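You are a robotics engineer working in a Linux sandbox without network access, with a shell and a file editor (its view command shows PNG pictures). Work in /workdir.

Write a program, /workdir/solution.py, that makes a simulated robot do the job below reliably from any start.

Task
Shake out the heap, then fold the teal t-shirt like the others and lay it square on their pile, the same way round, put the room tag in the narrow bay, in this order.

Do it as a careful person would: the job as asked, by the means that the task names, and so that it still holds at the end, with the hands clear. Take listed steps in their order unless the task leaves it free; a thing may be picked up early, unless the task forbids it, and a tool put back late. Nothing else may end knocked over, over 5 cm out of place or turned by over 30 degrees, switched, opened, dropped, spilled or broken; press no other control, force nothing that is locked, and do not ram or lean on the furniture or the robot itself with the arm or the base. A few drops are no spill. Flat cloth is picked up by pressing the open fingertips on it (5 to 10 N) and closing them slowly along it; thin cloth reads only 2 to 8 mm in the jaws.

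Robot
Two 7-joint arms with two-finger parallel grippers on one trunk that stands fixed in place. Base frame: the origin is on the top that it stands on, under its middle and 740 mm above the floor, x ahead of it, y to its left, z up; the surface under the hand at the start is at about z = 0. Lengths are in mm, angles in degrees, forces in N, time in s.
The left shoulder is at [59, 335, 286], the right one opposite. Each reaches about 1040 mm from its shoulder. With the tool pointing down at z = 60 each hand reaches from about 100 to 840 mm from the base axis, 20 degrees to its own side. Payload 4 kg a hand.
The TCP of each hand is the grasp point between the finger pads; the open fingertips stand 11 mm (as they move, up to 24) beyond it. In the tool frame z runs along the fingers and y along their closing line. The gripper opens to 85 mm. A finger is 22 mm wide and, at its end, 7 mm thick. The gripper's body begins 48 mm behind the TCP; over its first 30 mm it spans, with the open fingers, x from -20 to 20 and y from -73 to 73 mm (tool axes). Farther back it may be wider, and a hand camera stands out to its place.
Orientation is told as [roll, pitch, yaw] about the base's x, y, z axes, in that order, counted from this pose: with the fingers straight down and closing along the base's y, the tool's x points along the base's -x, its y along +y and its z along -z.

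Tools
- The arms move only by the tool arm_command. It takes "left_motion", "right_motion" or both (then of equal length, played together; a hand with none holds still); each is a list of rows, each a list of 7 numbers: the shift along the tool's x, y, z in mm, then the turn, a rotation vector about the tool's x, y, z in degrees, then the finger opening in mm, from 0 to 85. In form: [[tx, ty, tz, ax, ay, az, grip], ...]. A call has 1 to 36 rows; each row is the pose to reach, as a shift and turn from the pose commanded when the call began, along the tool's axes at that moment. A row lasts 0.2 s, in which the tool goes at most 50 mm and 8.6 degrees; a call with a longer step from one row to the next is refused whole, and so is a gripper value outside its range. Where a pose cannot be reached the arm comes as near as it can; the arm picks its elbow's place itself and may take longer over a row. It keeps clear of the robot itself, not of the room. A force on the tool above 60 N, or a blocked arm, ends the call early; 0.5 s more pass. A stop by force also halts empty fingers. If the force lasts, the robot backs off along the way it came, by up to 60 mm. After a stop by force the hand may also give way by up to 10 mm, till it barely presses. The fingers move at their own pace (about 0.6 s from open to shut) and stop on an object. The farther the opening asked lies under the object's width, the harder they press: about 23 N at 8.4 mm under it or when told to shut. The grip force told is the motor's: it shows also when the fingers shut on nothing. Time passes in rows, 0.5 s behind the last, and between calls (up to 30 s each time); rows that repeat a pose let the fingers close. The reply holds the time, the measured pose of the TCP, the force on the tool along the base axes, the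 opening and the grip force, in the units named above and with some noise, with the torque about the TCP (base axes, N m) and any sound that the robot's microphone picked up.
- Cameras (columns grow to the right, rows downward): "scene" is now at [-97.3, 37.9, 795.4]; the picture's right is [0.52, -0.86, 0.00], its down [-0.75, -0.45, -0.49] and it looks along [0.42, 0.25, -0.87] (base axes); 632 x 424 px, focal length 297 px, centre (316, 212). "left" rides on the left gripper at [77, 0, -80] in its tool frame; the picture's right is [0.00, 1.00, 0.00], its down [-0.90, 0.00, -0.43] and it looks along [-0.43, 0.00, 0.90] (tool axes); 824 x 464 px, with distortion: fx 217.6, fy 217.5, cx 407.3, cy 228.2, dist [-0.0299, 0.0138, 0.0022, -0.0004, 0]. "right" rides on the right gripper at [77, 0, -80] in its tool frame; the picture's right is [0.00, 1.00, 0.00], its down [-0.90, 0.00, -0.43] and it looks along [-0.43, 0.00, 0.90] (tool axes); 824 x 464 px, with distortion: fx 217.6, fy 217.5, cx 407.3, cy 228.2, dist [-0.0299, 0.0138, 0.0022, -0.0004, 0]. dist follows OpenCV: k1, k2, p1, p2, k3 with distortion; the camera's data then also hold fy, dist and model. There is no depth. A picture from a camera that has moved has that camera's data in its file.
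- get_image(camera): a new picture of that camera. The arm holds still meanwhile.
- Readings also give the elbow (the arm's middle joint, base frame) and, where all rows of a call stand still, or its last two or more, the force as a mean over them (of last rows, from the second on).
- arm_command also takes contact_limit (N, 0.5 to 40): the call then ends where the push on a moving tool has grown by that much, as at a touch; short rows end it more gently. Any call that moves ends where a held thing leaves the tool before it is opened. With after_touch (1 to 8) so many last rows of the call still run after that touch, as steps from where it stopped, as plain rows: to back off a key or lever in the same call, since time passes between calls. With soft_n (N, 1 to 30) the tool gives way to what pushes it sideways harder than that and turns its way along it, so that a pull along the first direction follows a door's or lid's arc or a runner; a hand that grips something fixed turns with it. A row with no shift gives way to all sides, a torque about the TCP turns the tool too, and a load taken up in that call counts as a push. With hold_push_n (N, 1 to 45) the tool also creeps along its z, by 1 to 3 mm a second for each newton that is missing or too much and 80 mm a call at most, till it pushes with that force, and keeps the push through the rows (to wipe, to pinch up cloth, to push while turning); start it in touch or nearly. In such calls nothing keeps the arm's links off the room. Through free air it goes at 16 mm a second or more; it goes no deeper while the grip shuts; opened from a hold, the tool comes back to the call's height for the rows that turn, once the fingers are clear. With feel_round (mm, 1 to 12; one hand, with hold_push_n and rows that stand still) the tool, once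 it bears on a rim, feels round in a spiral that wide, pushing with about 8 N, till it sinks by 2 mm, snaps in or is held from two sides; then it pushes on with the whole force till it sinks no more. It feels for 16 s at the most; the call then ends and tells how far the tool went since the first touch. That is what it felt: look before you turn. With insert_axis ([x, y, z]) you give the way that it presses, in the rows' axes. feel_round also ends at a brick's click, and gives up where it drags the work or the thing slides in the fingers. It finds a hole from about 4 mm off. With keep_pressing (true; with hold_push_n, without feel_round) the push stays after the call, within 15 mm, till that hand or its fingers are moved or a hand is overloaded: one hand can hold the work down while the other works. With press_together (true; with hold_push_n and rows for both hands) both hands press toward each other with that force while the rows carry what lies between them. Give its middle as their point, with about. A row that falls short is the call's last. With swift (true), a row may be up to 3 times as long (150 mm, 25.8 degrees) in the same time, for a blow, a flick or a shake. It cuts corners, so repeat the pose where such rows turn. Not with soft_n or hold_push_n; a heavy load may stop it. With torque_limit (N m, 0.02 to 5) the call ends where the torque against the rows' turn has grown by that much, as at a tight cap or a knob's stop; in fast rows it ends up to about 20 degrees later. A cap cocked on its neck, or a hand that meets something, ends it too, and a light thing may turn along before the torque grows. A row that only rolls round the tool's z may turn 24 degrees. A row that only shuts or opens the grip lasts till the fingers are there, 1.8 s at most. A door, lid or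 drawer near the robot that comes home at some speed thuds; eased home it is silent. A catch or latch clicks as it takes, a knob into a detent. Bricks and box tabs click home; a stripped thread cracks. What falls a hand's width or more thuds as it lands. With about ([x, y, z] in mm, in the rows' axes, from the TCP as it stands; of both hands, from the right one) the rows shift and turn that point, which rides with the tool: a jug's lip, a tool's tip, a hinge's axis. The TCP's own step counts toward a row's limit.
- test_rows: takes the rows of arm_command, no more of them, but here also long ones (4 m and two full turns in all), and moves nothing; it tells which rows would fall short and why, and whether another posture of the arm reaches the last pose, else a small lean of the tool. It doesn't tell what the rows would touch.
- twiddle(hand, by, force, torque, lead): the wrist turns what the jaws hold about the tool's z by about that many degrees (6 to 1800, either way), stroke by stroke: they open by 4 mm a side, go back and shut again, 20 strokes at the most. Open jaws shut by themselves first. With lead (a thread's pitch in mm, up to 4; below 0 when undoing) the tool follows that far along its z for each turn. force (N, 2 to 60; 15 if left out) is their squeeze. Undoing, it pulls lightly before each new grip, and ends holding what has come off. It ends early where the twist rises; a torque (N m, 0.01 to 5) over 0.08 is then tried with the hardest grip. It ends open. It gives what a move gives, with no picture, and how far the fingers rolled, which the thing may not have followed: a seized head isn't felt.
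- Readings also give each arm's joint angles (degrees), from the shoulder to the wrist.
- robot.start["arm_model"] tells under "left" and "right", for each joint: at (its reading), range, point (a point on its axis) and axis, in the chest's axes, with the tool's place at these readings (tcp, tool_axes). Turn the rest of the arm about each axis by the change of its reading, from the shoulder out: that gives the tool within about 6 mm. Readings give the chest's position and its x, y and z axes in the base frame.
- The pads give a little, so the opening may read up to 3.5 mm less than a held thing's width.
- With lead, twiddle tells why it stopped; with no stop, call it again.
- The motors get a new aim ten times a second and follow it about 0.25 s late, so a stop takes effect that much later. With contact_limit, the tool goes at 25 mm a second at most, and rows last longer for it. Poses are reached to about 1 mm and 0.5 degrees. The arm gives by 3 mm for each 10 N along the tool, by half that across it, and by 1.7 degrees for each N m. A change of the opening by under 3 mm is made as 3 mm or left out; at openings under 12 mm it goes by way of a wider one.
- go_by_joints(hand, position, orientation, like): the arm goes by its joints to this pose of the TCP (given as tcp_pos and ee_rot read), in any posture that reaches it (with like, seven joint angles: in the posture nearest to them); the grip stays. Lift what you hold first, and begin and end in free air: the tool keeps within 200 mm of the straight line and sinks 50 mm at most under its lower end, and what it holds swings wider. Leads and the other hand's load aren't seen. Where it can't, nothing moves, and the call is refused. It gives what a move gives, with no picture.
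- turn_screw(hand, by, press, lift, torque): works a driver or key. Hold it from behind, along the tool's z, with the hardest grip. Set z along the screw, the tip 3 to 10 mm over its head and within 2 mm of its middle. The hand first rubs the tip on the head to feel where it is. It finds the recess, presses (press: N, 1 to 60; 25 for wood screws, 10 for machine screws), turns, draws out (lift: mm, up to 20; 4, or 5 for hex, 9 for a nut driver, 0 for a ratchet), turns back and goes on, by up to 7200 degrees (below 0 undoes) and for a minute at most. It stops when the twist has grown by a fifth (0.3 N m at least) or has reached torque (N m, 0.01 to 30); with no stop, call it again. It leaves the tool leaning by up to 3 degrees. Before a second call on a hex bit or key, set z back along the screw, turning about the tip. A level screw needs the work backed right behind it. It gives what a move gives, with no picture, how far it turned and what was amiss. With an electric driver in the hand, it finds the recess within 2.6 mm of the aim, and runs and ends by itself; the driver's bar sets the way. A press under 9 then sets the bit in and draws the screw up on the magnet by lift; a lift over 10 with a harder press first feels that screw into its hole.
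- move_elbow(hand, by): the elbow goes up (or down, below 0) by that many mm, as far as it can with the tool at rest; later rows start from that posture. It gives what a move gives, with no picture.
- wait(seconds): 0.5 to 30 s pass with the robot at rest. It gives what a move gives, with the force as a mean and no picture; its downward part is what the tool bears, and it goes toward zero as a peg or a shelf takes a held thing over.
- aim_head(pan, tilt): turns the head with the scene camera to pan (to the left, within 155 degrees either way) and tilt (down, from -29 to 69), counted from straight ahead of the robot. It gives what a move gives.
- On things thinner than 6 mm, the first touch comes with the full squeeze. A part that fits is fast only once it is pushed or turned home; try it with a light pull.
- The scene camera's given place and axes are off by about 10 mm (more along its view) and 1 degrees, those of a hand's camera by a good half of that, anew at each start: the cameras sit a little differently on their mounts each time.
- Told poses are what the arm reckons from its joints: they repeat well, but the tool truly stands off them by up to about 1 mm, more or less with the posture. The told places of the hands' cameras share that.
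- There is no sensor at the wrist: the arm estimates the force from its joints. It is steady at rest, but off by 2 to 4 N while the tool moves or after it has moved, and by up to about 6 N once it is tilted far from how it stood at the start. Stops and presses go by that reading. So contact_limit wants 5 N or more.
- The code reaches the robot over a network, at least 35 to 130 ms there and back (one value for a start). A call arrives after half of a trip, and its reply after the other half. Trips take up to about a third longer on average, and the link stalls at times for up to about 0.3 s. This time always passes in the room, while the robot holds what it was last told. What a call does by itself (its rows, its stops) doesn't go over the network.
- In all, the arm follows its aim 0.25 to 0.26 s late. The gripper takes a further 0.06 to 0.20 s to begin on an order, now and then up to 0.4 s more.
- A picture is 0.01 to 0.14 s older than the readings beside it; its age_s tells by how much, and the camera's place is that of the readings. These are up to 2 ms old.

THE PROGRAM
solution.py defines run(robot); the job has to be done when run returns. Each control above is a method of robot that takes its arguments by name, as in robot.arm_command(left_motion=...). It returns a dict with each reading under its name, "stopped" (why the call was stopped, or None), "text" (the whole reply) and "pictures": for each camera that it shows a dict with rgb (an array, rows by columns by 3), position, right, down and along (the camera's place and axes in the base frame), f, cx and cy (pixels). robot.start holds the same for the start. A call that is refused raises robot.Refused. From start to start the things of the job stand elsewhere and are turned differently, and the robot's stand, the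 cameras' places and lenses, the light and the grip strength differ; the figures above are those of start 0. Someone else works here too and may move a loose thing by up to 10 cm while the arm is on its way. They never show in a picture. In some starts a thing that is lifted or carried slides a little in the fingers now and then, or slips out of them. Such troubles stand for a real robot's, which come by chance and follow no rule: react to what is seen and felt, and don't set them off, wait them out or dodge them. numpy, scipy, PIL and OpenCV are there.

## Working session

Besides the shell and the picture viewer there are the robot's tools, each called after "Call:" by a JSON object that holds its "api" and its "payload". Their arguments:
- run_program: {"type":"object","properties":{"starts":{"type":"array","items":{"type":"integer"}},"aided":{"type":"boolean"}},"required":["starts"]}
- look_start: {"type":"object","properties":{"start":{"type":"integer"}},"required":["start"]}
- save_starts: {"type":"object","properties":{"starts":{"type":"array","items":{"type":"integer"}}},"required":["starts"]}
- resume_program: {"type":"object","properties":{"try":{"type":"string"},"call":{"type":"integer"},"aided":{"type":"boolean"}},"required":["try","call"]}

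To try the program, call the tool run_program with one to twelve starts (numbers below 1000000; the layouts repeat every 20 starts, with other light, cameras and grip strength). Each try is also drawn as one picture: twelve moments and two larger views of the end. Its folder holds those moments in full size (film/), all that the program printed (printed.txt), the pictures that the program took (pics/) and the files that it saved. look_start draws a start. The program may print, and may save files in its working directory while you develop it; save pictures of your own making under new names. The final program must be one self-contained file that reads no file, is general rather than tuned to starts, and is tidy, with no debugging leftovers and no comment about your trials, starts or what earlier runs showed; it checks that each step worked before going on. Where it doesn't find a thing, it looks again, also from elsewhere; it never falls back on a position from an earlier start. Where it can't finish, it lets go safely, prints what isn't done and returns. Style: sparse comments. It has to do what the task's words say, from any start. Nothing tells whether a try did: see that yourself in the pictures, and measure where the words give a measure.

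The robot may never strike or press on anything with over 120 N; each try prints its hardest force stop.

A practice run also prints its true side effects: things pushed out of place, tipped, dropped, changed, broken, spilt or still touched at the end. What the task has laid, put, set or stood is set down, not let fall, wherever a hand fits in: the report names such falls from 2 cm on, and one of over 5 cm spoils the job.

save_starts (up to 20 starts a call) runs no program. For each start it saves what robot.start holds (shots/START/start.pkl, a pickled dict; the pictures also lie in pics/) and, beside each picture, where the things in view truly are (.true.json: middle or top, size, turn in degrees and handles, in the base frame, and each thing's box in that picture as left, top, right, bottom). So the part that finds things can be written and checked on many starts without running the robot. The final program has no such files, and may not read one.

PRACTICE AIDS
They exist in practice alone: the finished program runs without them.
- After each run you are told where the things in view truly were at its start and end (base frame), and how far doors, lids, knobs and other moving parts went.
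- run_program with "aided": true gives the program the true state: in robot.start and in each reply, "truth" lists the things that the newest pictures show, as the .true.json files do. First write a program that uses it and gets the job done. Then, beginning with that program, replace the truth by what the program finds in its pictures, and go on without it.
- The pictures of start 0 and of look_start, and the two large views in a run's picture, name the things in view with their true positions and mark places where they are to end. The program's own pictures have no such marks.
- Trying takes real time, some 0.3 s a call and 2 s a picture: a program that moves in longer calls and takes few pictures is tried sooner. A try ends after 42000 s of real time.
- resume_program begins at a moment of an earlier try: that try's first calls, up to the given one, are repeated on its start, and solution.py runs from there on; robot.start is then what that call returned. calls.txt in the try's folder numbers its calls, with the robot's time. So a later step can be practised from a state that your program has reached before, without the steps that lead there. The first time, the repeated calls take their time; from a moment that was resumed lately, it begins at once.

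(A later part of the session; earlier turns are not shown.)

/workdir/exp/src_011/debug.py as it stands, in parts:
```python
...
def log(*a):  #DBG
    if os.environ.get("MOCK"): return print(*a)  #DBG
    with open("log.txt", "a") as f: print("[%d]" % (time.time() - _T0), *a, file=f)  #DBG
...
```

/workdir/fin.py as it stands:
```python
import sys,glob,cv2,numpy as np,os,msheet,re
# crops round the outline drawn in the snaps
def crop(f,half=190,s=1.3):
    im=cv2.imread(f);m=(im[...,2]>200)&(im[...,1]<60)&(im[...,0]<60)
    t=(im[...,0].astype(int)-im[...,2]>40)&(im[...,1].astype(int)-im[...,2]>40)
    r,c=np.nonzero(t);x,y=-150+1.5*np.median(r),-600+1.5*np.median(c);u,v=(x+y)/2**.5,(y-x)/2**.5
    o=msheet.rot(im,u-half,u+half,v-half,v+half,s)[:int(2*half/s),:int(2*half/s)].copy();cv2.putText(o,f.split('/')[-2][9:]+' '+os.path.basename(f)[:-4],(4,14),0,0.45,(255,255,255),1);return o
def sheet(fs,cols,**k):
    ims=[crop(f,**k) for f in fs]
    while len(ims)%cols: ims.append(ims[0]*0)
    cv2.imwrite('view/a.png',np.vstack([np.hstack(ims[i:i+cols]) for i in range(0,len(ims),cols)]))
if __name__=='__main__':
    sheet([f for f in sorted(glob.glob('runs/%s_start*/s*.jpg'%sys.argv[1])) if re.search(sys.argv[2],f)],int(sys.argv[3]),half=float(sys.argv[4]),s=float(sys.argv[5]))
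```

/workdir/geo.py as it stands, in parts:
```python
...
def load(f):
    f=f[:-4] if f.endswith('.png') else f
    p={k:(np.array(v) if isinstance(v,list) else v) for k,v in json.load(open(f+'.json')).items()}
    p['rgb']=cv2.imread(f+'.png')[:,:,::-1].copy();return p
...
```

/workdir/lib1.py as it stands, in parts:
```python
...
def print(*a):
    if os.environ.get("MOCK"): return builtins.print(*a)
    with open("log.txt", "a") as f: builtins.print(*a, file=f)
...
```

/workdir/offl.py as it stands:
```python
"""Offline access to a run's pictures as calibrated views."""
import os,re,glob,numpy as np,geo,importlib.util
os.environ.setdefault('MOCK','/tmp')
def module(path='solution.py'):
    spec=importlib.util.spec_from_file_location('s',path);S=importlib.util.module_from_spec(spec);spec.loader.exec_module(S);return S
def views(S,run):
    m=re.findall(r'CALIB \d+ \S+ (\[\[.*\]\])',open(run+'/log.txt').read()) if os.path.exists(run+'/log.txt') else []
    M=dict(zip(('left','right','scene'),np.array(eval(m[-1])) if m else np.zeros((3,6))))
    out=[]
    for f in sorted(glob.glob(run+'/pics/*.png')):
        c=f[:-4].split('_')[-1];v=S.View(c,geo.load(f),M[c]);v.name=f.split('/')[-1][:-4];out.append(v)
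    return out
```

View /workdir/view/a.png

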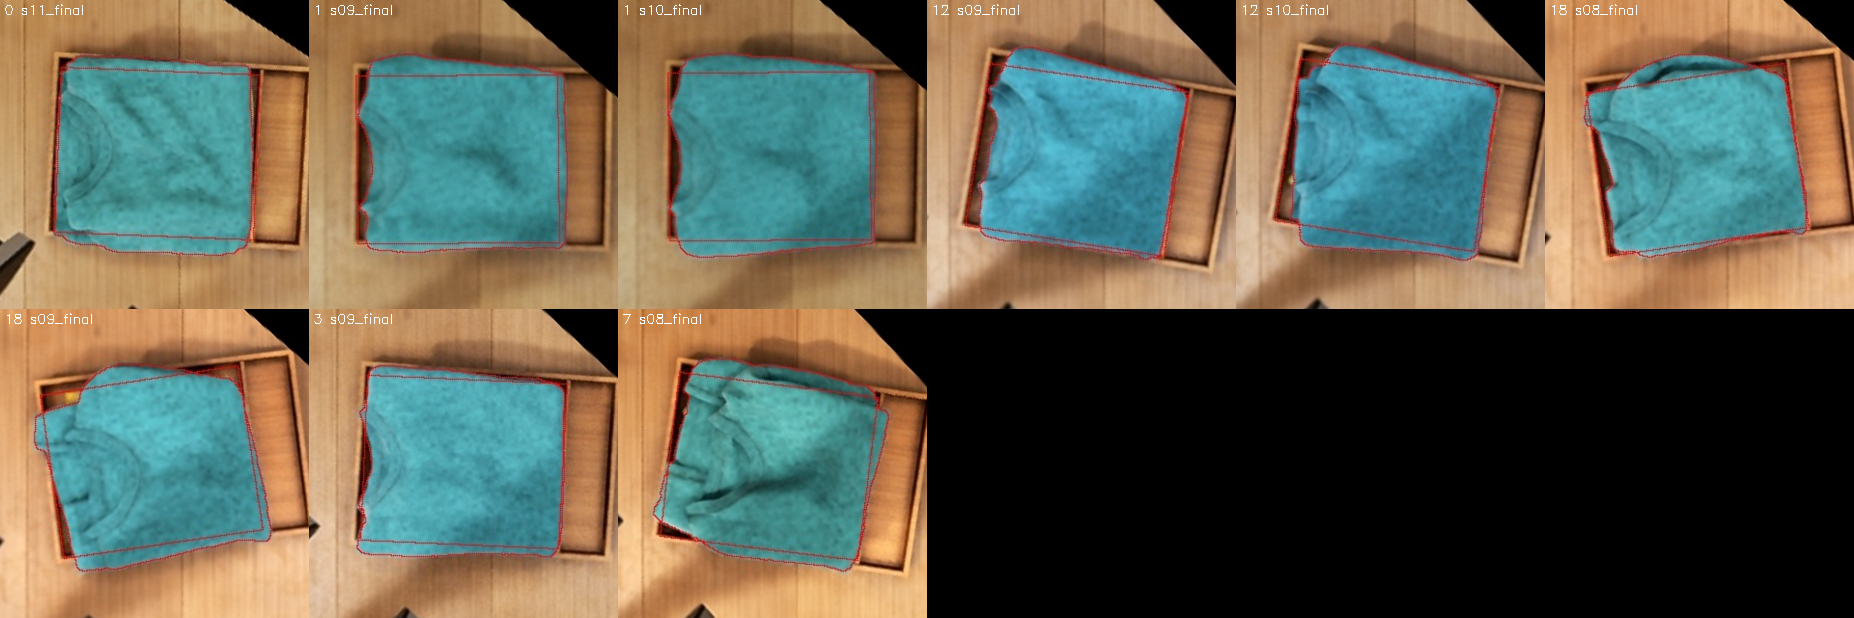

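```bash
cd /workdir && python -c "
import fin,glob
fs=[]
for n in (3,12,7,18):
    g=sorted(glob.glob('runs/011_start%d/s*open.jpg'%n))+sorted(glob.glob('runs/011_start%d/s*side.jpg'%n))
    g=g[-5:] if len(g)>=5 else g[:1]*(5-len(g))+g
    fs+=g
fin.sheet(fs,5,half=300,s=1.6)
"; for n in 3 12 7 18; do echo == $n; grep -E 'FIT|OPEN|SIDE|STRIP|PACKAGE|FINAL' runs/011_start$n/log.txt | cut -c1-170; done
```

```text
== 3
[955] FIT [580. 292.] 40 864
[1283] FIT [240. -95.] 226 1398
[1606] FIT [517. 221.] 44 1194
[1606] OPEN sides [ 156. -157.] angle 45.2 44 y -421.0 14.0 hem -413.0 x -181.0 198.0 area 133499
[1606] SIDE -1 [145, 160, 168, 180, 157, 156, 156, 157, 158, 156]
[1800] SIDE -1 [92, 87, 86, 87, 89, 90, 90, 90, 91, 88]
[1800] SIDE 1 [142, 177, 189, 196, 154, 155, 155, 156, 157, 80]
[1944] SIDE 1 [88, 90, 93, 95, 97, 99, 102, 103, 105, 90]
[1944] STRIP [361.  79.] 44.0 433 188
[2334] PACKAGE [264. -14.] 44.6 225 195 x -99.0 98.0 full 0.90
[3245] PACKAGE [618. 350.] 312.8 227 200 x -104.0 105.0 full 0.96
[3245] FINAL beyond (left right collar fold) [12.  8.  2. -2.] box [2. 2.] 0.3
== 12
[977] FIT [588. 276.] 38 906
[1278] FIT [ 264. -136.] 224 1398
[1587] FIT [554. 175.] 42 1218
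[1587] OPEN sides [ 157. -156.] angle 43.5 41 y -422.0 14.0 hem -411.0 x -209.0 196.0 area 136159
[1587] SIDE -1 [143, 184, 203, 205, 156, 157, 157, 157, 156, 157]
[1768] SIDE -1 [89, 91, 91, 90, 92, 94, 96, 97, 96, 96]
[1768] SIDE 1 [143, 180, 189, 194, 156, 156, 154, 155, 151, 138]
[1919] SIDE 1 [90, 92, 90, 92, 93, 93, 95, 96, 100, 83]
[1919] STRIP [395.  36.] 43.3 437 189
[2309] PACKAGE [291. -65.] 44.1 207 196 x -100.0 105.0 full 0.96
[3198] PACKAGE [672. 320.] 304.4 219 203 x -108.0 107.0 full 0.93
[3198] FINAL beyond (left right collar fold) [ 5. 19. -7. -4.] box [-5. -0.] -1.9
[3536] PACKAGE [670. 314.] 306.0 225 212 x -113.0 113.0 full 0.92
[3536] FINAL beyond (left right collar fold) [17. 19. -5.  1.] box [-0. -3.] -0.3
== 7
[850] FIT [215. 144.] 188 816
[1191] FIT [547. 190.] 44 1218
[1191] OPEN sides [ 159. -159.] angle 43.7 41 y -419.0 16.0 hem -413.0 x -211.0 170.0 area 132160
[1191] SIDE -1 [129, 196, 209, 206, 155, 158, 159, 160, 160, 158]
[1407] SIDE -1 [82, 87, 88, 88, 90, 92, 95, 98, 100, 99]
[1407] SIDE 1 [109, 140, 158, 168, 157, 158, 158, 158, 156, 148]
[1588] SIDE 1 [94, 95, 101, 97, 92, 92, 92, 92, 91, 88]
[1588] STRIP [396.  46.] 45.3 448 185
[1813] PACKAGE [297. -47.] 49.5 231 205 x -109.0 106.0 full 0.90
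[2435] PACKAGE [664. 313.] 304.6 235 208 x -109.0 106.0 full 0.92
[2435] FINAL beyond (left right collar fold) [10. 17.  6. 10.] box [-4. -2.] -3.3
== 18
[894] FIT [234. 159.] 186 786
[1252] FIT [526. 231.] 42 1212
[1252] OPEN sides [ 157. -158.] angle 42.4 43 y -424.0 14.0 hem -417.0 x -205.0 188.0 area 134374
[1252] SIDE -1 [124, 194, 205, 204, 155, 156, 158, 160, 161, 159]
[1479] SIDE -1 [81, 82, 82, 82, 85, 87, 91, 93, 93, 91]
[1479] SIDE 1 [106, 144, 172, 186, 157, 157, 157, 157, 156, 151]
[1648] SIDE 1 [88, 90, 89, 90, 91, 90, 88, 88, 88, 88]
[1648] STRIP [371.  94.] 43.5 443 178
[1874] PACKAGE [270.  -4.] 42.9 212 196 x -99.0 101.0 full 0.94
[2491] PACKAGE [641. 375.] 324.3 227 203 x -105.0 111.0 full 0.92
[2491] FINAL beyond (left right collar fold) [ 3. 22.  2. -2.] box [-6.  2.] 0.7
[3329] PACKAGE [635. 367.] 325.9 238 201 x -105.0 116.0 full 0.92
[3329] FINAL beyond (left right collar fold) [15. 16.  9.  5.] box [5. 3.] 2.3
```

View /workdir/view/a.png

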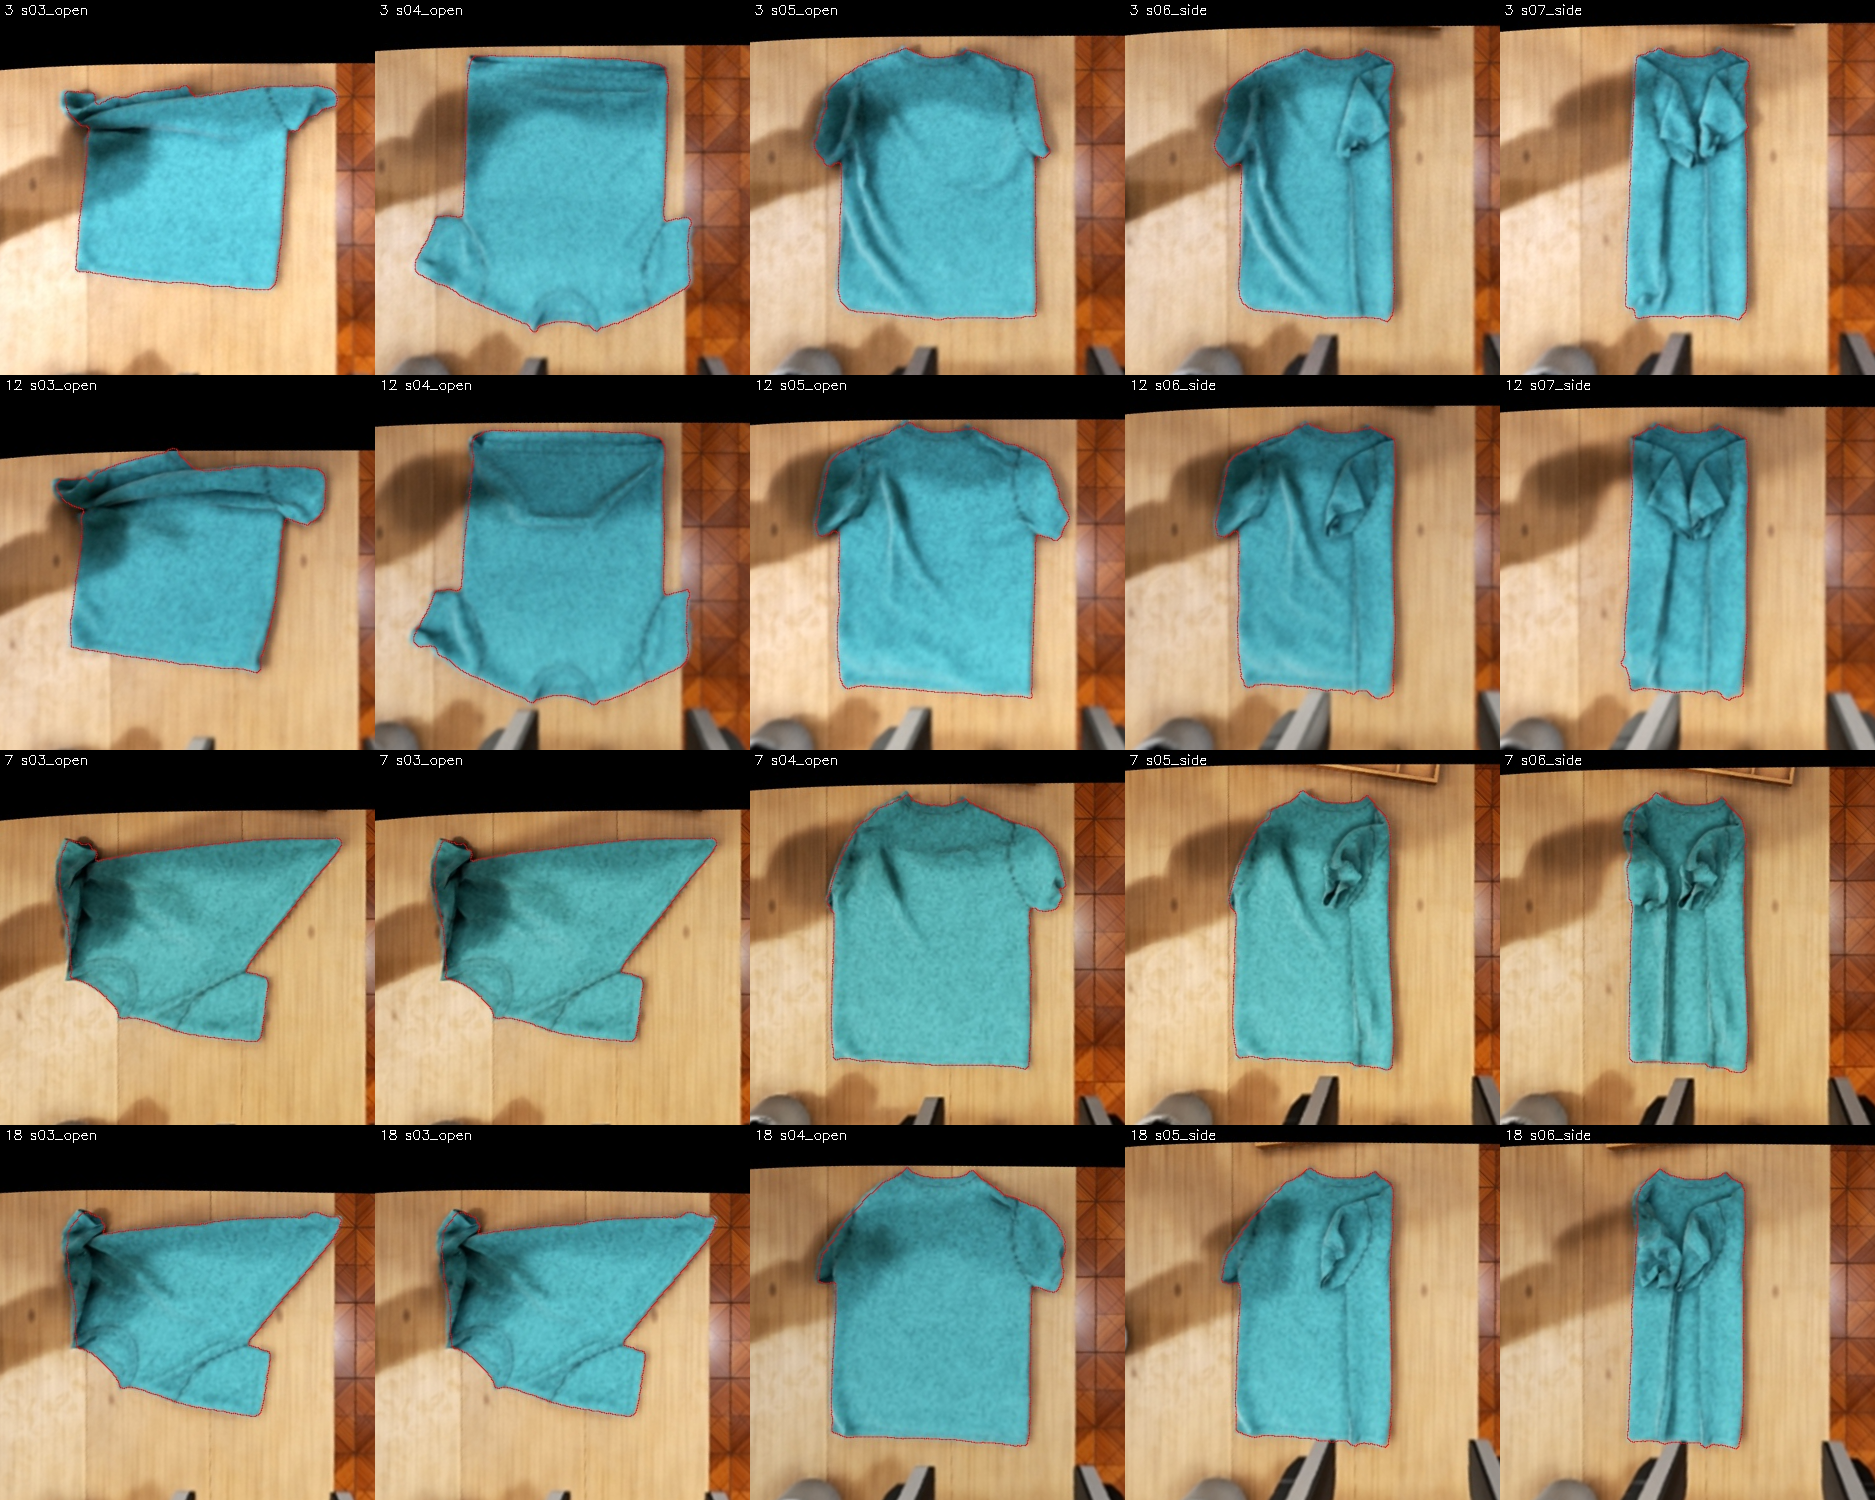

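```bash
cd /workdir && for n in 3 12 7 18 0 1; do echo == $n; grep -E 'TRUTH|FIT|STRIP|PACKAGE' runs/011_start$n/log.txt | grep -v 'TRUTH right' | sed -e 's/\[\[.*\]\] \(True\|False\)/\1/' | cut -c1-110 | uniq -f1 | tail -n +3; done; python - <<'E'
import json,glob
f=sorted(glob.glob('shots/0/pics/*scene*.true.json'))[0]
print(json.dumps(json.load(open(f)))[:3500])
E
```

```text
== 3
[952] TRUTH left [[360, -97, 2], [160, 148, 4], [361, 323, 4], [647, 51, 5], [492, 182, 2]] 0.68 39.0 [[653.0,
[955] FIT [580. 292.] 40 864
[1281] TRUTH left [[636, 79, 17], [432, 306, 21], [130, 126, 6], [446, -181, -38], [239, -93, 2]] 0.97 24.0 [[
[1283] FIT [240. -95.] 226 1398
[1604] TRUTH left [[328, -179, 2], [134, 53, 5], [316, 252, 1], [531, 55, 1], [509, 220, 2]] 0.88 30.0 [[328.0
[1606] FIT [517. 221.] 44 1194
[1798] TRUTH left [[250, -100, 9], [136, 53, 6], [316, 252, 1], [481, 90, 29], [509, 219, 2]] 0.69 31.0 [[270.
[1942] TRUTH left [[248, -97, 9], [187, -11, 17], [402, 156, 20], [489, 86, 29], [510, 219, 2]] 0.52 34.0 [[26
[1944] STRIP [361.  79.] 44.0 433 188
[2333] TRUTH left [[255, -94, 9], [190, -10, 12], [241, 6, 7], [303, -62, 9], [198, -87, 2]] 0.28 37.0 [[256.0
[2334] PACKAGE [264. -14.] 44.6 225 195 x -99.0 98.0 full 0.90
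[2355] TRUTH left [[255, -94, 9], [190, -10, 12], [241, 6, 7], [303, -62, 9], [198, -87, 2]] 0.28 37.0 [[256.0
[2866] TRUTH left [[502, 411, 118], [562, 486, 109], [556, 466, 166], [483, 407, 173], [518, 441, 87]] 0.09 30
[2908] TRUTH scene [[502, 411, 118], [561, 487, 110], [555, 467, 166], [483, 407, 173], [519, 442, 87]] 0.1 30
[3245] TRUTH left [[550, 369, 61], [619, 431, 63], [624, 393, 58], [558, 328, 58], [548, 420, 49]] 0.3 83.0 [[
[3245] PACKAGE [618. 350.] 312.8 227 200 x -104.0 105.0 full 0.96
[3254] TRUTH left [[550, 369, 61], [619, 431, 63], [624, 393, 58], [558, 328, 58], [548, 420, 49]] 0.3 83.0 [[
[3257] TRUTH scene [[550, 369, 61], [619, 431, 63], [624, 393, 58], [558, 328, 58], [548, 420, 49]] 0.3 83.0 [
[3275] TRUTH left [[550, 369, 61], [619, 431, 63], [624, 393, 58], [558, 328, 58], [548, 420, 49]] 0.3 83.0 [[
[3314] TRUTH scene [[550, 369, 61], [619, 431, 63], [624, 393, 58], [558, 328, 58], [548, 420, 49]] 0.3 83.0 [
[3330] TRUTH left [[550, 369, 61], [619, 431, 63], [624, 393, 58], [558, 328, 58], [548, 420, 49]] 0.3 83.0 [[
[3364] TRUTH scene [[550, 369, 61], [619, 431, 63], [624, 393, 58], [558, 328, 58], [548, 420, 49]] 0.3 83.0 [
[3376] TRUTH left [[550, 369, 61], [619, 431, 63], [624, 393, 58], [558, 328, 58], [548, 420, 49]] 0.3 83.0 [[
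== 12
[975] TRUTH left [[352, -97, 12], [173, 139, 3], [352, 312, 1], [623, 50, 1], [509, 195, 2]] 0.72 42.0 [[642.0
[977] FIT [588. 276.] 38 906
[1276] TRUTH left [[662, 36, 16], [458, 246, 9], [166, 85, 17], [473, -227, -33], [264, -135, 2]] 0.96 26.0 [[
[1278] FIT [ 264. -136.] 224 1398
[1585] TRUTH left [[349, -217, 2], [164, 2, 3], [363, 215, 1], [577, -13, 1], [543, 183, 2]] 0.9 25.0 [[625.0,
[1587] FIT [554. 175.] 42 1218
[1766] TRUTH left [[273, -132, 13], [165, 0, 3], [363, 215, 1], [486, 79, 22], [543, 183, 2]] 0.7 30.0 [[309.0
[1918] TRUTH left [[273, -132, 14], [211, -54, 8], [433, 137, 25], [498, 71, 20], [544, 183, 2]] 0.54 32.0 [[6
[1919] STRIP [395.  36.] 43.3 437 189
[2308] TRUTH left [[252, -160, 14], [182, -88, 9], [268, -40, 7], [328, -110, 9], [222, -111, 4]] 0.27 42.0 [[
[2309] PACKAGE [291. -65.] 44.1 207 196 x -100.0 105.0 full 0.96
[2330] TRUTH left [[252, -160, 14], [182, -88, 9], [268, -40, 7], [328, -110, 9], [222, -111, 4]] 0.27 42.0 [[
[2780] TRUTH left [[563, 413, 86], [631, 462, 70], [620, 433, 163], [538, 396, 171], [577, 441, 92]] 0.09 287.
[2810] TRUTH scene [[567, 403, 85], [634, 456, 69], [622, 430, 164], [540, 392, 171], [581, 435, 91]] 0.09 287
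[3198] TRUTH left [[599, 369, 61], [652, 430, 55], [676, 344, 52], [619, 293, 57], [622, 396, 57]] 0.28 82.0 [
[3198] PACKAGE [672. 320.] 304.4 219 203 x -108.0 107.0 full 0.93
[3392] TRUTH left [[547, 416, 95], [607, 469, 77], [602, 435, 167], [533, 393, 176], [575, 445, 103]] 0.09 293
[3402] TRUTH scene [[548, 412, 95], [612, 462, 76], [604, 433, 167], [534, 391, 176], [577, 442, 102]] 0.09 29
[3536] TRUTH left [[585, 356, 57], [640, 426, 56], [666, 336, 53], [615, 283, 57], [623, 385, 54]] 0.3 81.0 [[
[3536] PACKAGE [670. 314.] 306.0 225 212 x -113.0 113.0 full 0.92
[3546] TRUTH left [[585, 356, 57], [640, 426, 56], [666, 336, 53], [615, 283, 57], [623, 385, 54]] 0.3 81.0 [[
[3548] TRUTH scene [[585, 356, 57], [640, 426, 56], [666, 336, 53], [615, 283, 57], [623, 385, 54]] 0.3 81.0 [
[3563] TRUTH left [[585, 356, 57], [640, 426, 56], [666, 336, 53], [615, 283, 57], [623, 385, 54]] 0.3 81.0 [[
== 7
[848] TRUTH left [[657, 41, 3], [384, 77, 1], [354, 312, 6], [334, -80, 6], [214, 150, 2]] 0.67 29.0 [[342.0, 
[850] FIT [215. 144.] 188 816
[1189] TRUTH left [[352, -217, 2], [143, 16, 3], [396, 156, 8], [597, -22, 7], [543, 188, 4]] 0.88 26.0 [[630.
[1191] FIT [547. 190.] 44 1218
[1405] TRUTH left [[277, -134, 14], [143, 14, 3], [396, 156, 8], [471, 104, 18], [544, 192, 2]] 0.68 39.0 [[31
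[1587] TRUTH left [[276, -133, 14], [226, -69, 21], [396, 159, 1], [471, 103, 18], [543, 193, 2]] 0.52 49.0 [[
[1588] STRIP [396.  46.] 45.3 448 185
[1811] TRUTH left [[256, -152, 15], [205, -89, 13], [274, 92, 10], [396, -32, 9], [254, -96, 6]] 0.29 38.0 [[2
[1813] PACKAGE [297. -47.] 49.5 231 205 x -109.0 106.0 full 0.90
[1834] TRUTH left [[256, -152, 15], [205, -89, 13], [274, 92, 10], [396, -32, 9], [254, -96, 6]] 0.29 38.0 [[2
[2257] TRUTH left [[569, 401, 74], [617, 448, 68], [663, 484, 266], [517, 397, 272], [543, 425, 131]] 0.12 306
[2270] TRUTH scene [[563, 407, 73], [615, 451, 69], [663, 484, 266], [517, 397, 272], [542, 421, 131]] 0.11 30
[2435] TRUTH left [[575, 388, 60], [663, 440, 63], [802, 302, 41], [658, 214, 60], [611, 357, 57]] 0.31 86.0 [
[2435] PACKAGE [664. 313.] 304.6 235 208 x -109.0 106.0 full 0.92
[2443] TRUTH left [[575, 388, 60], [663, 440, 63], [802, 302, 41], [658, 214, 60], [611, 357, 57]] 0.31 86.0 [
[2447] TRUTH scene [[575, 388, 60], [663, 440, 63], [802, 302, 41], [658, 214, 60], [611, 357, 57]] 0.31 86.0 
[2495] TRUTH left [[575, 388, 60], [663, 440, 63], [802, 302, 41], [658, 214, 60], [611, 357, 57]] 0.31 86.0 [
[2524] TRUTH scene [[575, 388, 60], [663, 440, 63], [802, 302, 41], [658, 214, 60], [611, 357, 57]] 0.31 86.0 
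[2535] TRUTH left [[575, 388, 60], [663, 440, 63], [802, 302, 41], [658, 214, 60], [611, 357, 57]] 0.31 86.0 [
[2656] TRUTH scene [[575, 388, 60], [663, 440, 63], [802, 302, 41], [658, 214, 60], [611, 357, 57]] 0.31 86.0 
[2734] TRUTH left [[575, 388, 60], [663, 440, 63], [802, 302, 41], [658, 214, 60], [611, 357, 57]] 0.31 86.0 [
[2773] TRUTH scene [[575, 388, 60], [663, 440, 63], [802, 302, 41], [658, 214, 60], [611, 357, 57]] 0.31 86.0 
[2788] TRUTH left [[575, 388, 60], [663, 440, 63], [802, 302, 41], [658, 214, 60], [611, 357, 57]] 0.31 86.0 [
[2962] TRUTH scene [[575, 388, 60], [663, 440, 63], [802, 302, 41], [658, 214, 60], [611, 357, 57]] 0.31 86.0 
[3033] TRUTH left [[575, 388, 60], [663, 440, 63], [802, 302, 41], [658, 214, 60], [611, 357, 57]] 0.31 86.0 [
[3069] TRUTH scene [[575, 388, 60], [663, 440, 63], [802, 302, 41], [658, 214, 60], [611, 357, 57]] 0.31 86.0 
[3082] TRUTH left [[575, 388, 60], [663, 440, 63], [802, 302, 41], [658, 214, 60], [611, 357, 57]] 0.31 86.0 [
== 18
[892] TRUTH left [[667, 52, -1], [414, 100, 2], [380, 321, 6], [344, -69, 6], [233, 165, 2]] 0.64 32.0 [[352.0
[894] FIT [234. 159.] 186 786
[1250] TRUTH left [[320, -170, 6], [114, 67, 6], [331, 221, 1], [573, 17, 1], [523, 233, 2]] 0.9 28.0 [[602.0,
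[1252] FIT [526. 231.] 42 1212
[1477] TRUTH left [[235, -77, 16], [114, 67, 6], [331, 221, 1], [442, 147, 24], [523, 235, 2]] 0.68 37.0 [[275
[1646] TRUTH left [[235, -78, 16], [194, -22, 20], [363, 173, 15], [461, 130, 28], [523, 236, 2]] 0.5 42.0 [[2
[1648] STRIP [371.  94.] 43.5 443 178
[1872] TRUTH left [[217, -102, 15], [177, -45, 14], [279, 110, 15], [328, -26, 9], [205, -67, 7]] 0.27 40.0 [[
[1874] PACKAGE [270.  -4.] 42.9 212 196 x -99.0 101.0 full 0.94
[1898] TRUTH left [[217, -102, 15], [177, -45, 14], [279, 110, 15], [328, -26, 9], [205, -67, 7]] 0.27 40.0 [[
[2328] TRUTH left [[532, 428, 73], [562, 487, 54], [580, 506, 257], [500, 402, 206], [518, 442, 96]] 0.1 290.0
[2338] TRUTH scene [[534, 425, 73], [563, 483, 54], [580, 506, 257], [500, 402, 207], [519, 440, 97]] 0.1 291.
[2491] TRUTH left [[546, 416, 56], [585, 486, 63], [754, 383, 53], [630, 309, 56], [565, 415, 63]] 0.29 87.0 [
[2491] PACKAGE [641. 375.] 324.3 227 203 x -105.0 111.0 full 0.92
[3105] TRUTH left [[512, 424, 80], [539, 490, 56], [571, 506, 255], [486, 398, 211], [492, 459, 111]] 0.1 303.
[3127] TRUTH scene [[510, 427, 80], [544, 487, 56], [571, 506, 255], [486, 398, 211], [496, 456, 110]] 0.1 303
[3329] TRUTH left [[539, 402, 59], [562, 475, 56], [735, 386, 52], [623, 297, 57], [573, 400, 54]] 0.32 81.0 [
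[3329] PACKAGE [635. 367.] 325.9 238 201 x -105.0 116.0 full 0.92
[3339] TRUTH left [[539, 402, 59], [562, 475, 56], [735, 386, 52], [623, 297, 57], [573, 400, 54]] 0.32 81.0 [
[3341] TRUTH scene [[539, 402, 59], [562, 475, 56], [735, 386, 52], [623, 297, 57], [573, 400, 54]] 0.32 81.0 
[3357] TRUTH left [[539, 402, 59], [562, 475, 56], [735, 386, 52], [623, 297, 57], [573, 400, 54]] 0.32 81.0 [
== 0
[850] TRUTH left [[380, -57, 2], [179, 165, 2], [347, 362, 3], [619, 124, -53], [465, 196, 5]] 0.68 40.0 [[380
[852] FIT [578. 346.] 44 870
[1216] TRUTH left [[594, 189, 22], [388, 399, 18], [103, 226, 17], [405, 31, 1], [210, 5, 6]] 0.87 28.0 [[601.
[1218] FIT [211.   5.] 226 1116
[1624] TRUTH left [[382, -66, 2], [118, 100, 1], [280, 356, 1], [453, 151, 21], [411, 265, 16]] 0.78 44.0 [[37
[1625] FIT [484. 355.] 56 834
[1911] TRUTH left [[589, 183, 19], [402, 407, 18], [106, 242, 10], [420, -38, 7], [192, 31, 2]] 0.92 29.0 [[59
[1912] FIT [198.  28.] 222 984
[2351] TRUTH left [[272, -66, 2], [64, 164, 2], [291, 349, 1], [479, 97, 1], [461, 319, 2]] 0.87 37.0 [[537.0,
[2353] FIT [467. 332.] 42 984
[2496] TRUTH left [[192, 18, 10], [64, 164, 2], [291, 349, 1], [370, 217, 21], [461, 317, 2]] 0.72 42.0 [[517.
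[3030] TRUTH left [[192, 18, 10], [135, 90, 16], [340, 295, 25], [367, 222, 23], [461, 318, 2]] 0.55 42.0 [[51
[3032] STRIP [313. 182.] 41.3 435 194
[3331] TRUTH left [[167, -6, 9], [98, 63, 14], [161, 118, 13], [271, 91, 7], [132, 38, 6]] 0.28 48.0 [[182.0, 
[3334] PACKAGE [197.  90.] 44.2 207 202 x -102.0 102.0 full 0.94
[3352] TRUTH left [[167, -6, 9], [98, 63, 14], [161, 118, 13], [271, 91, 7], [132, 38, 6]] 0.28 48.0 [[182.0, 
[3589] TRUTH left [[458, 499, 61], [519, 575, 79], [521, 568, 167], [466, 485, 211], [484, 551, 94]] 0.1 281.0
[3599] TRUTH scene [[461, 494, 61], [521, 574, 79], [521, 567, 167], [465, 485, 211], [482, 552, 94]] 0.11 281
[3747] TRUTH left [[460, 465, 55], [549, 541, 60], [604, 476, 57], [572, 371, 52], [520, 503, 54]] 0.3 89.0 [[
[3748] PACKAGE [572. 436.] 310.8 221 211 x -109.0 107.0 full 0.96
[3755] TRUTH left [[460, 465, 55], [549, 541, 60], [604, 476, 57], [572, 371, 52], [520, 503, 54]] 0.3 89.0 [[
[3757] TRUTH scene [[460, 465, 55], [549, 541, 60], [604, 476, 57], [572, 371, 52], [520, 503, 54]] 0.3 89.0 [
[3769] TRUTH left [[460, 465, 55], [549, 541, 60], [604, 476, 57], [572, 371, 52], [520, 503, 54]] 0.3 89.0 [[
== 1
[934] TRUTH left [[376, -91, 2], [162, 144, 10], [358, 328, 5], [634, 63, -30], [403, 129, 6]] 0.67 44.0 [[376
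[936] FIT [575. 305.] 42 840
[1285] TRUTH left [[602, 144, 17], [403, 355, 14], [110, 178, 15], [414, -129, -33], [213, -45, 5]] 0.95 28.0 
[1287] FIT [213. -51.] 226 1368
[1601] TRUTH left [[297, -127, 2], [86, 105, 2], [263, 344, 19], [529, 83, 1], [484, 264, 2]] 0.92 34.0 [[577.
[1603] FIT [498. 266.] 42 1254
[1785] TRUTH left [[224, -48, 9], [86, 105, 5], [263, 344, 19], [445, 177, 24], [484, 265, 2]] 0.71 33.0 [[239
[1920] TRUTH left [[223, -46, 9], [170, 25, 13], [435, 165, 24], [458, 163, 22], [490, 257, 2]] 0.53 35.0 [[55
[1921] STRIP [338. 125.] 40.9 432 188
[2297] TRUTH left [[223, -42, 8], [172, 25, 8], [245, 8, 9], [263, 6, 9], [173, -28, 11]] 0.27 36.0 [[383.0, 3
[2298] PACKAGE [237.  36.] 42.6 226 190 x -98.0 97.0 full 0.91
[2315] TRUTH left [[223, -42, 8], [172, 25, 8], [245, 8, 9], [263, 6, 9], [173, -28, 11]] 0.27 36.0 [[383.0, 3
[2518] TRUTH left [[466, 444, 111], [523, 500, 119], [486, 469, 140], [470, 442, 176], [464, 500, 92]] 0.09 30
[2527] TRUTH scene [[472, 444, 111], [525, 502, 119], [491, 469, 140], [473, 441, 176], [470, 497, 91]] 0.09 3
[3042] TRUTH left [[526, 393, 55], [577, 450, 55], [554, 414, 59], [562, 365, 56], [523, 444, 50]] 0.3 79.0 [[
[3042] PACKAGE [599. 376.] 313.1 232 207 x -109.0 109.0 full 0.93
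[3326] TRUTH left [[482, 457, 107], [508, 515, 117], [484, 489, 138], [484, 453, 161], [470, 492, 92]] 0.1 308
[3337] TRUTH scene [[486, 454, 107], [511, 513, 116], [486, 487, 137], [486, 451, 161], [473, 490, 92]] 0.09 3
[3489] TRUTH left [[524, 409, 59], [574, 450, 55], [555, 421, 58], [559, 382, 56], [518, 444, 50]] 0.31 76.0 [
[3489] PACKAGE [595. 375.] 315.1 228 215 x -112.0 112.0 full 0.94
[3499] TRUTH left [[524, 409, 59], [574, 450, 55], [555, 421, 58], [559, 382, 56], [518, 444, 50]] 0.31 76.0 [
[3505] TRUTH scene [[524, 409, 59], [574, 450, 55], [555, 421, 58], [559, 382, 56], [518, 444, 50]] 0.31 76.0 
[3568] TRUTH left [[524, 409, 59], [574, 450, 55], [555, 421, 58], [559, 382, 56], [518, 444, 50]] 0.31 76.0 [
[3605] TRUTH scene [[524, 409, 59], [574, 450, 55], [555, 421, 58], [559, 382, 56], [518, 444, 50]] 0.31 76.0 
[3617] TRUTH left [[524, 409, 59], [574, 450, 55], [555, 421, 58], [559, 382, 56], [518, 444, 50]] 0.31 76.0 [
{"time_s": 0.0, "things": [{"name": "teal t-shirt", "centre": [423.0, 682.0, 32.0], "corners": [[534.0, 620.0, 9.0], [528.0, 710.0, 2.0], [305.0, 714.0, 3.0], [312.0, 658.0, 4.0]], "top_z": 111.0, "own_corners": [[364.0, 628.0, 1.0], [415.0, 680.0, 1.0], [523.0, 636.0, 1.0], [331.0, 707.0, 1.0]], "lies_open": 0.2, "neck": [502.0, 717.0, 5.0], "box": [248, 112, 278, 155]}, {"name": "room tag", "centre": [129.0, -157.0, 9.0], "size": [75.0, 32.0, 17.0], "yaw": 73.0, "tilt": 0, "foot_top_z": [0.0, 17.0], "box": [420, 324, 453, 357]}, {"name": "narrow bay", "top": [671.0, 315.0, 6.0], "size": [212.0, 54.0], "yaw": 40.0}, {"name": "folded yellow t-shirt", "centre": [574.0, 433.0, 37.0], "size": [189.0, 229.0, 21.0], "yaw": 41.0, "tilt": 0, "foot_top_z": [27.0, 48.0], "box": [294, 108, 360, 151]}, {"name": "folded red t-shirt", "centre": [570.0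, 440.0, 16.0], "size": [189.0, 229.0, 21.0], "yaw": 40.0, "tilt": 0, "foot_top_z": [4.0, 28.0], "box": [294, 126, 359, 155]}, {"name": "washing tray", "centre": [589.0, 411.0, 9.0], "size": [226.0, 320.0, 18.0], "yaw": 40.0, "tilt": 0, "foot_top_z": [0.0, 18.0], "box": [286, 106, 385, 165]}, {"name": "red tape gun", "centre": [267.0, 827.0, 29.0], "size": [307.0, 125.0, 58.0], "yaw": 45.0, "tilt": 0, "foot_top_z": [0.0, 58.0], "handles": [[213.0, 748.0, 29.0]], "box": [163, 103, 204, 177]}]}
```

```bash
cd /workdir && python -c "
import fin,glob
fs=[]
for n in (6,14,0):
    g=sorted(glob.glob('runs/011_start%d/s*open.jpg'%n))
    g=g[:6] if len(g)>=6 else g+g[-1:]*(6-len(g))
    fs+=g
fin.sheet(fs,6,half=300,s=1.9)
"; for n in 6 14; do echo == $n; grep -E 'PLACE|FIT|COLLAR|SEAM|OPEN|SETBACK' runs/011_start$n/log.txt | cut -c1-130; done; cat t10.py; cat t6.py
```

```text
== 6
[24] PLACE trunk 479 tray 584 top 500.0
[909] FIT [228. 162.] 188 768
[1781] FIT [ 261. -106.] 232 402
[2919] FIT [289. 213.] 170 588
[3722] FIT [266. 160.] 182 720
[3722] COLLAR 1.61
[3722] SEAM [1.43 1.6 ]
[3965] FIT [580. 174.] 36 948
[4172] FIT [ 258. -123.] 224 786
[4329] SETBACK the shirt does not come to lie open
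== 14
[22] PLACE trunk 472 tray 464 top 422.0
[859] FIT [489. 232.] 42 834
[1000] FIT [488. 220.] 40 816
[1114] FIT [487. 219.] 40 816
[1220] FIT [491. 207.] 38 804
[1351] FIT [487. 217.] 40 816
[1361] SETBACK a hand does not get down to the cloth
[1502] SETBACK the load slipped out of the fingers
import t5,pickle,numpy as np,offl,sys
S=t5.S
D=pickle.load(open('exp/outl.pkl','rb'));cache={}
for k,(run,a,b,o) in enumerate(D):
    if k<24: continue
    F=S.fit_shirt(o)
    if F is None: print(k,'-',end='; ');continue
    if run not in cache: cache={run:{v.name:v for v in offl.views(S,'runs/'+run)}}
    n=S.find_neck(o,F)
    print(k,'hem',round(S.hem_gap(o,F)),n and [(lambda s:s and round(float(s),2))(S.front_seam(cache[run][v],n)) for v in(a,b)],'*' if n is F else '',end='; ')
import t5,pickle,glob,numpy as np,cv2
S=t5.S
D=[]
for run in sorted(glob.glob('runs/0*')):
    if run[5:8] in('002',): continue
    try: P=t5.surveys(run)
    except Exception as e: print(run,e);continue
    for a,b in P:
        o=S.teal_outline([a,b])
        if o is None or S.area_of(o)<45000: continue
        D.append((run[5:],a.name,b.name,o))
pickle.dump(D,open('exp/outl.pkl','wb'));print(len(D))
```

View /workdir/view/a.png

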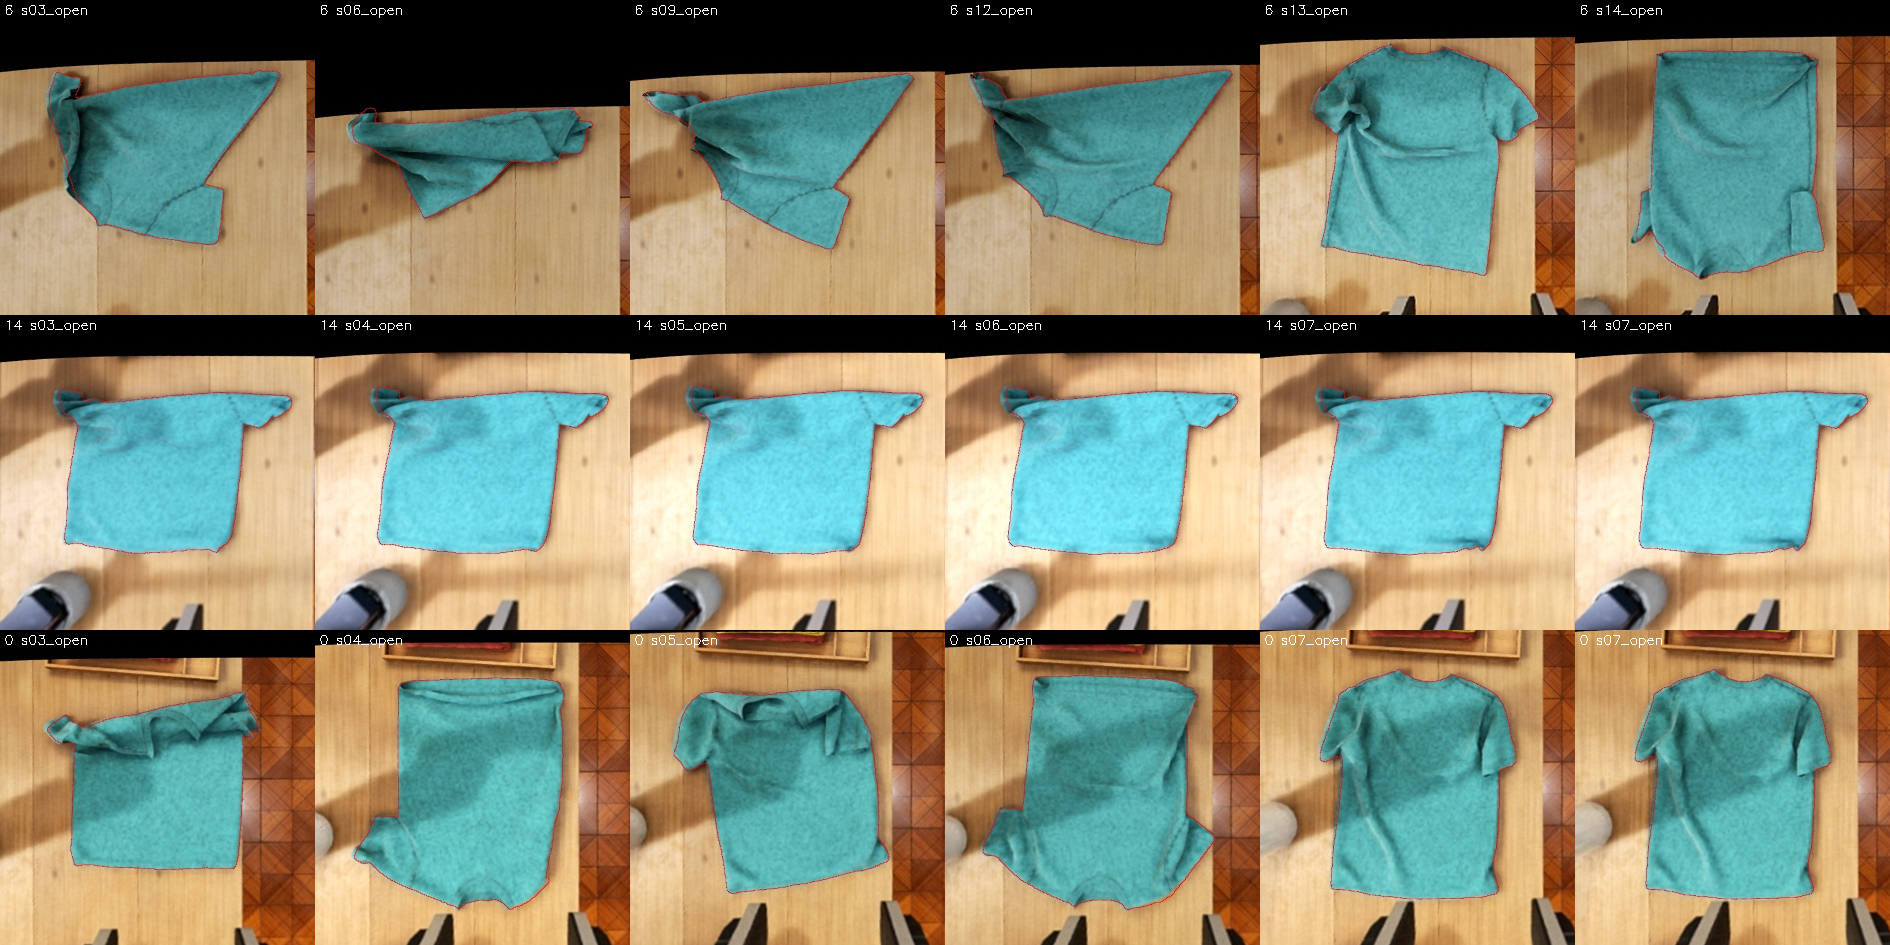

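```bash
cd /workdir && python - <<'E'
import re,glob
for d in sorted(glob.glob('runs/011_start*')):
    out=[]
    for l in open(d+'/log.txt'):
        if 'hold_push' in l: out.append('/'.join(re.findall(r' w ([\d.]+)',l)))
        elif re.search(r'\] (STRIP|PACKAGE|OPEN)',l): out.append(l.split()[1][0])
    print(d[5:],' '.join(out))
E
python t6.py 2>&1 | tail -1; cat t5.py | head -30
```

```text
011_start0 5.5 4.8 4.3/4.1 3.6/4.8 4.1/3.6 3.1/2.4 O 4.8/3.1 4.1/3.1 S 3.6/4.1 P 8.4/7.9 P
011_start1 4.3 4.3 2.8/2.4 3.2/2.4 O 3.6/2.8 2.8/2.8 S 4.8/3.6 P 6.9/7.6 P 7.1/6.4 P
011_start12 4.5 4.0 2.8/2.8 2.8/2.5 O 3.2/2.5 3.5/2.8 S 2.8/4.5 P 8.0/8.5 P 7.2/7.2 P
011_start14 5.1 2.7 0.0/3.1 0.0/3.7 0.0/3.7 0.0/3.7
011_start18 4.4 4.0 2.8/2.4 O 4.0/2.4 3.6/3.2 S 2.8/2.8 P 7.6/8.0 P 4.8/6.8 P
011_start3 5.3 4.8 3.2/3.2 3.2/2.8 O 4.4/2.8 3.7/2.3 S 4.4/3.2 P 8.5/8.1 P
011_start5 4.8 3.6 5.3/2.4 O 3.6/2.9 3.6/2.4 S 4.1/1.7
011_start6 4.4 4.0 5.2 2.8 3.2 3.6 4.4 3.6 5.6/3.2 4.0/2.8 2.8/2.4
011_start7 4.4 3.9 4.7/2.3 O 3.1/2.3 3.9/3.6 S 3.1/3.6 P 7.5/8.3 P
143
import offl,cv2,numpy as np,sys,glob,pickle,io,contextlib
S=offl.module()
S.log=lambda *a:None
def surveys(run):
    V=offl.views(S,run);out=[]
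    for a,b in zip(V,V[1:]):
        if a.camera=='left' and b.camera=='right' and int(b.name[:3])==int(a.name[:3])+1 and int(a.name[:3])>12: out.append((a,b))
    return out
def crop(view,neck,z=3,x=130,y0=-110,y1=40,s=0.8):
    X,Y=np.meshgrid(np.arange(x,-x,-s),np.arange(y1,y0,-s))
    rgb,seen=view.sample(neck.at(X,Y),z);rgb=rgb.copy();rgb[~seen]//=2
    return rgb
if __name__=='__main__':
    ims=[]
    for run in sys.argv[1:]:
        for a,b in surveys('runs/'+run):
            o=S.teal_outline([a,b]);i,neck,m=S.find_edge(o,S.NECKLINE)
            if m>3.6: continue
            seam=[S.front_seam([v],neck) for v in (a,b)]
            im=np.hstack([crop(a,neck),crop(b,neck)])[:,:,::-1].copy()
            x,y=neck.local(o)
            for p in zip((130-x)/.8,(40-y)/.8):
                if 0<p[0]<325: cv2.circle(im,tuple(np.int32(p).tolist()),0,(0,0,255))
            cv2.putText(im,'%s %s m%.2f %s'%(run,a.name,m,[s and round(float(s),2) for s in seam]),(3,12),0,.45,(255,255,255));ims.append(im)
    while len(ims)%3: ims.append(ims[0]*0)
    cv2.imwrite('view/a.png',np.vstack([np.hstack(ims[i:i+3]) for i in range(0,len(ims),3)]))
```

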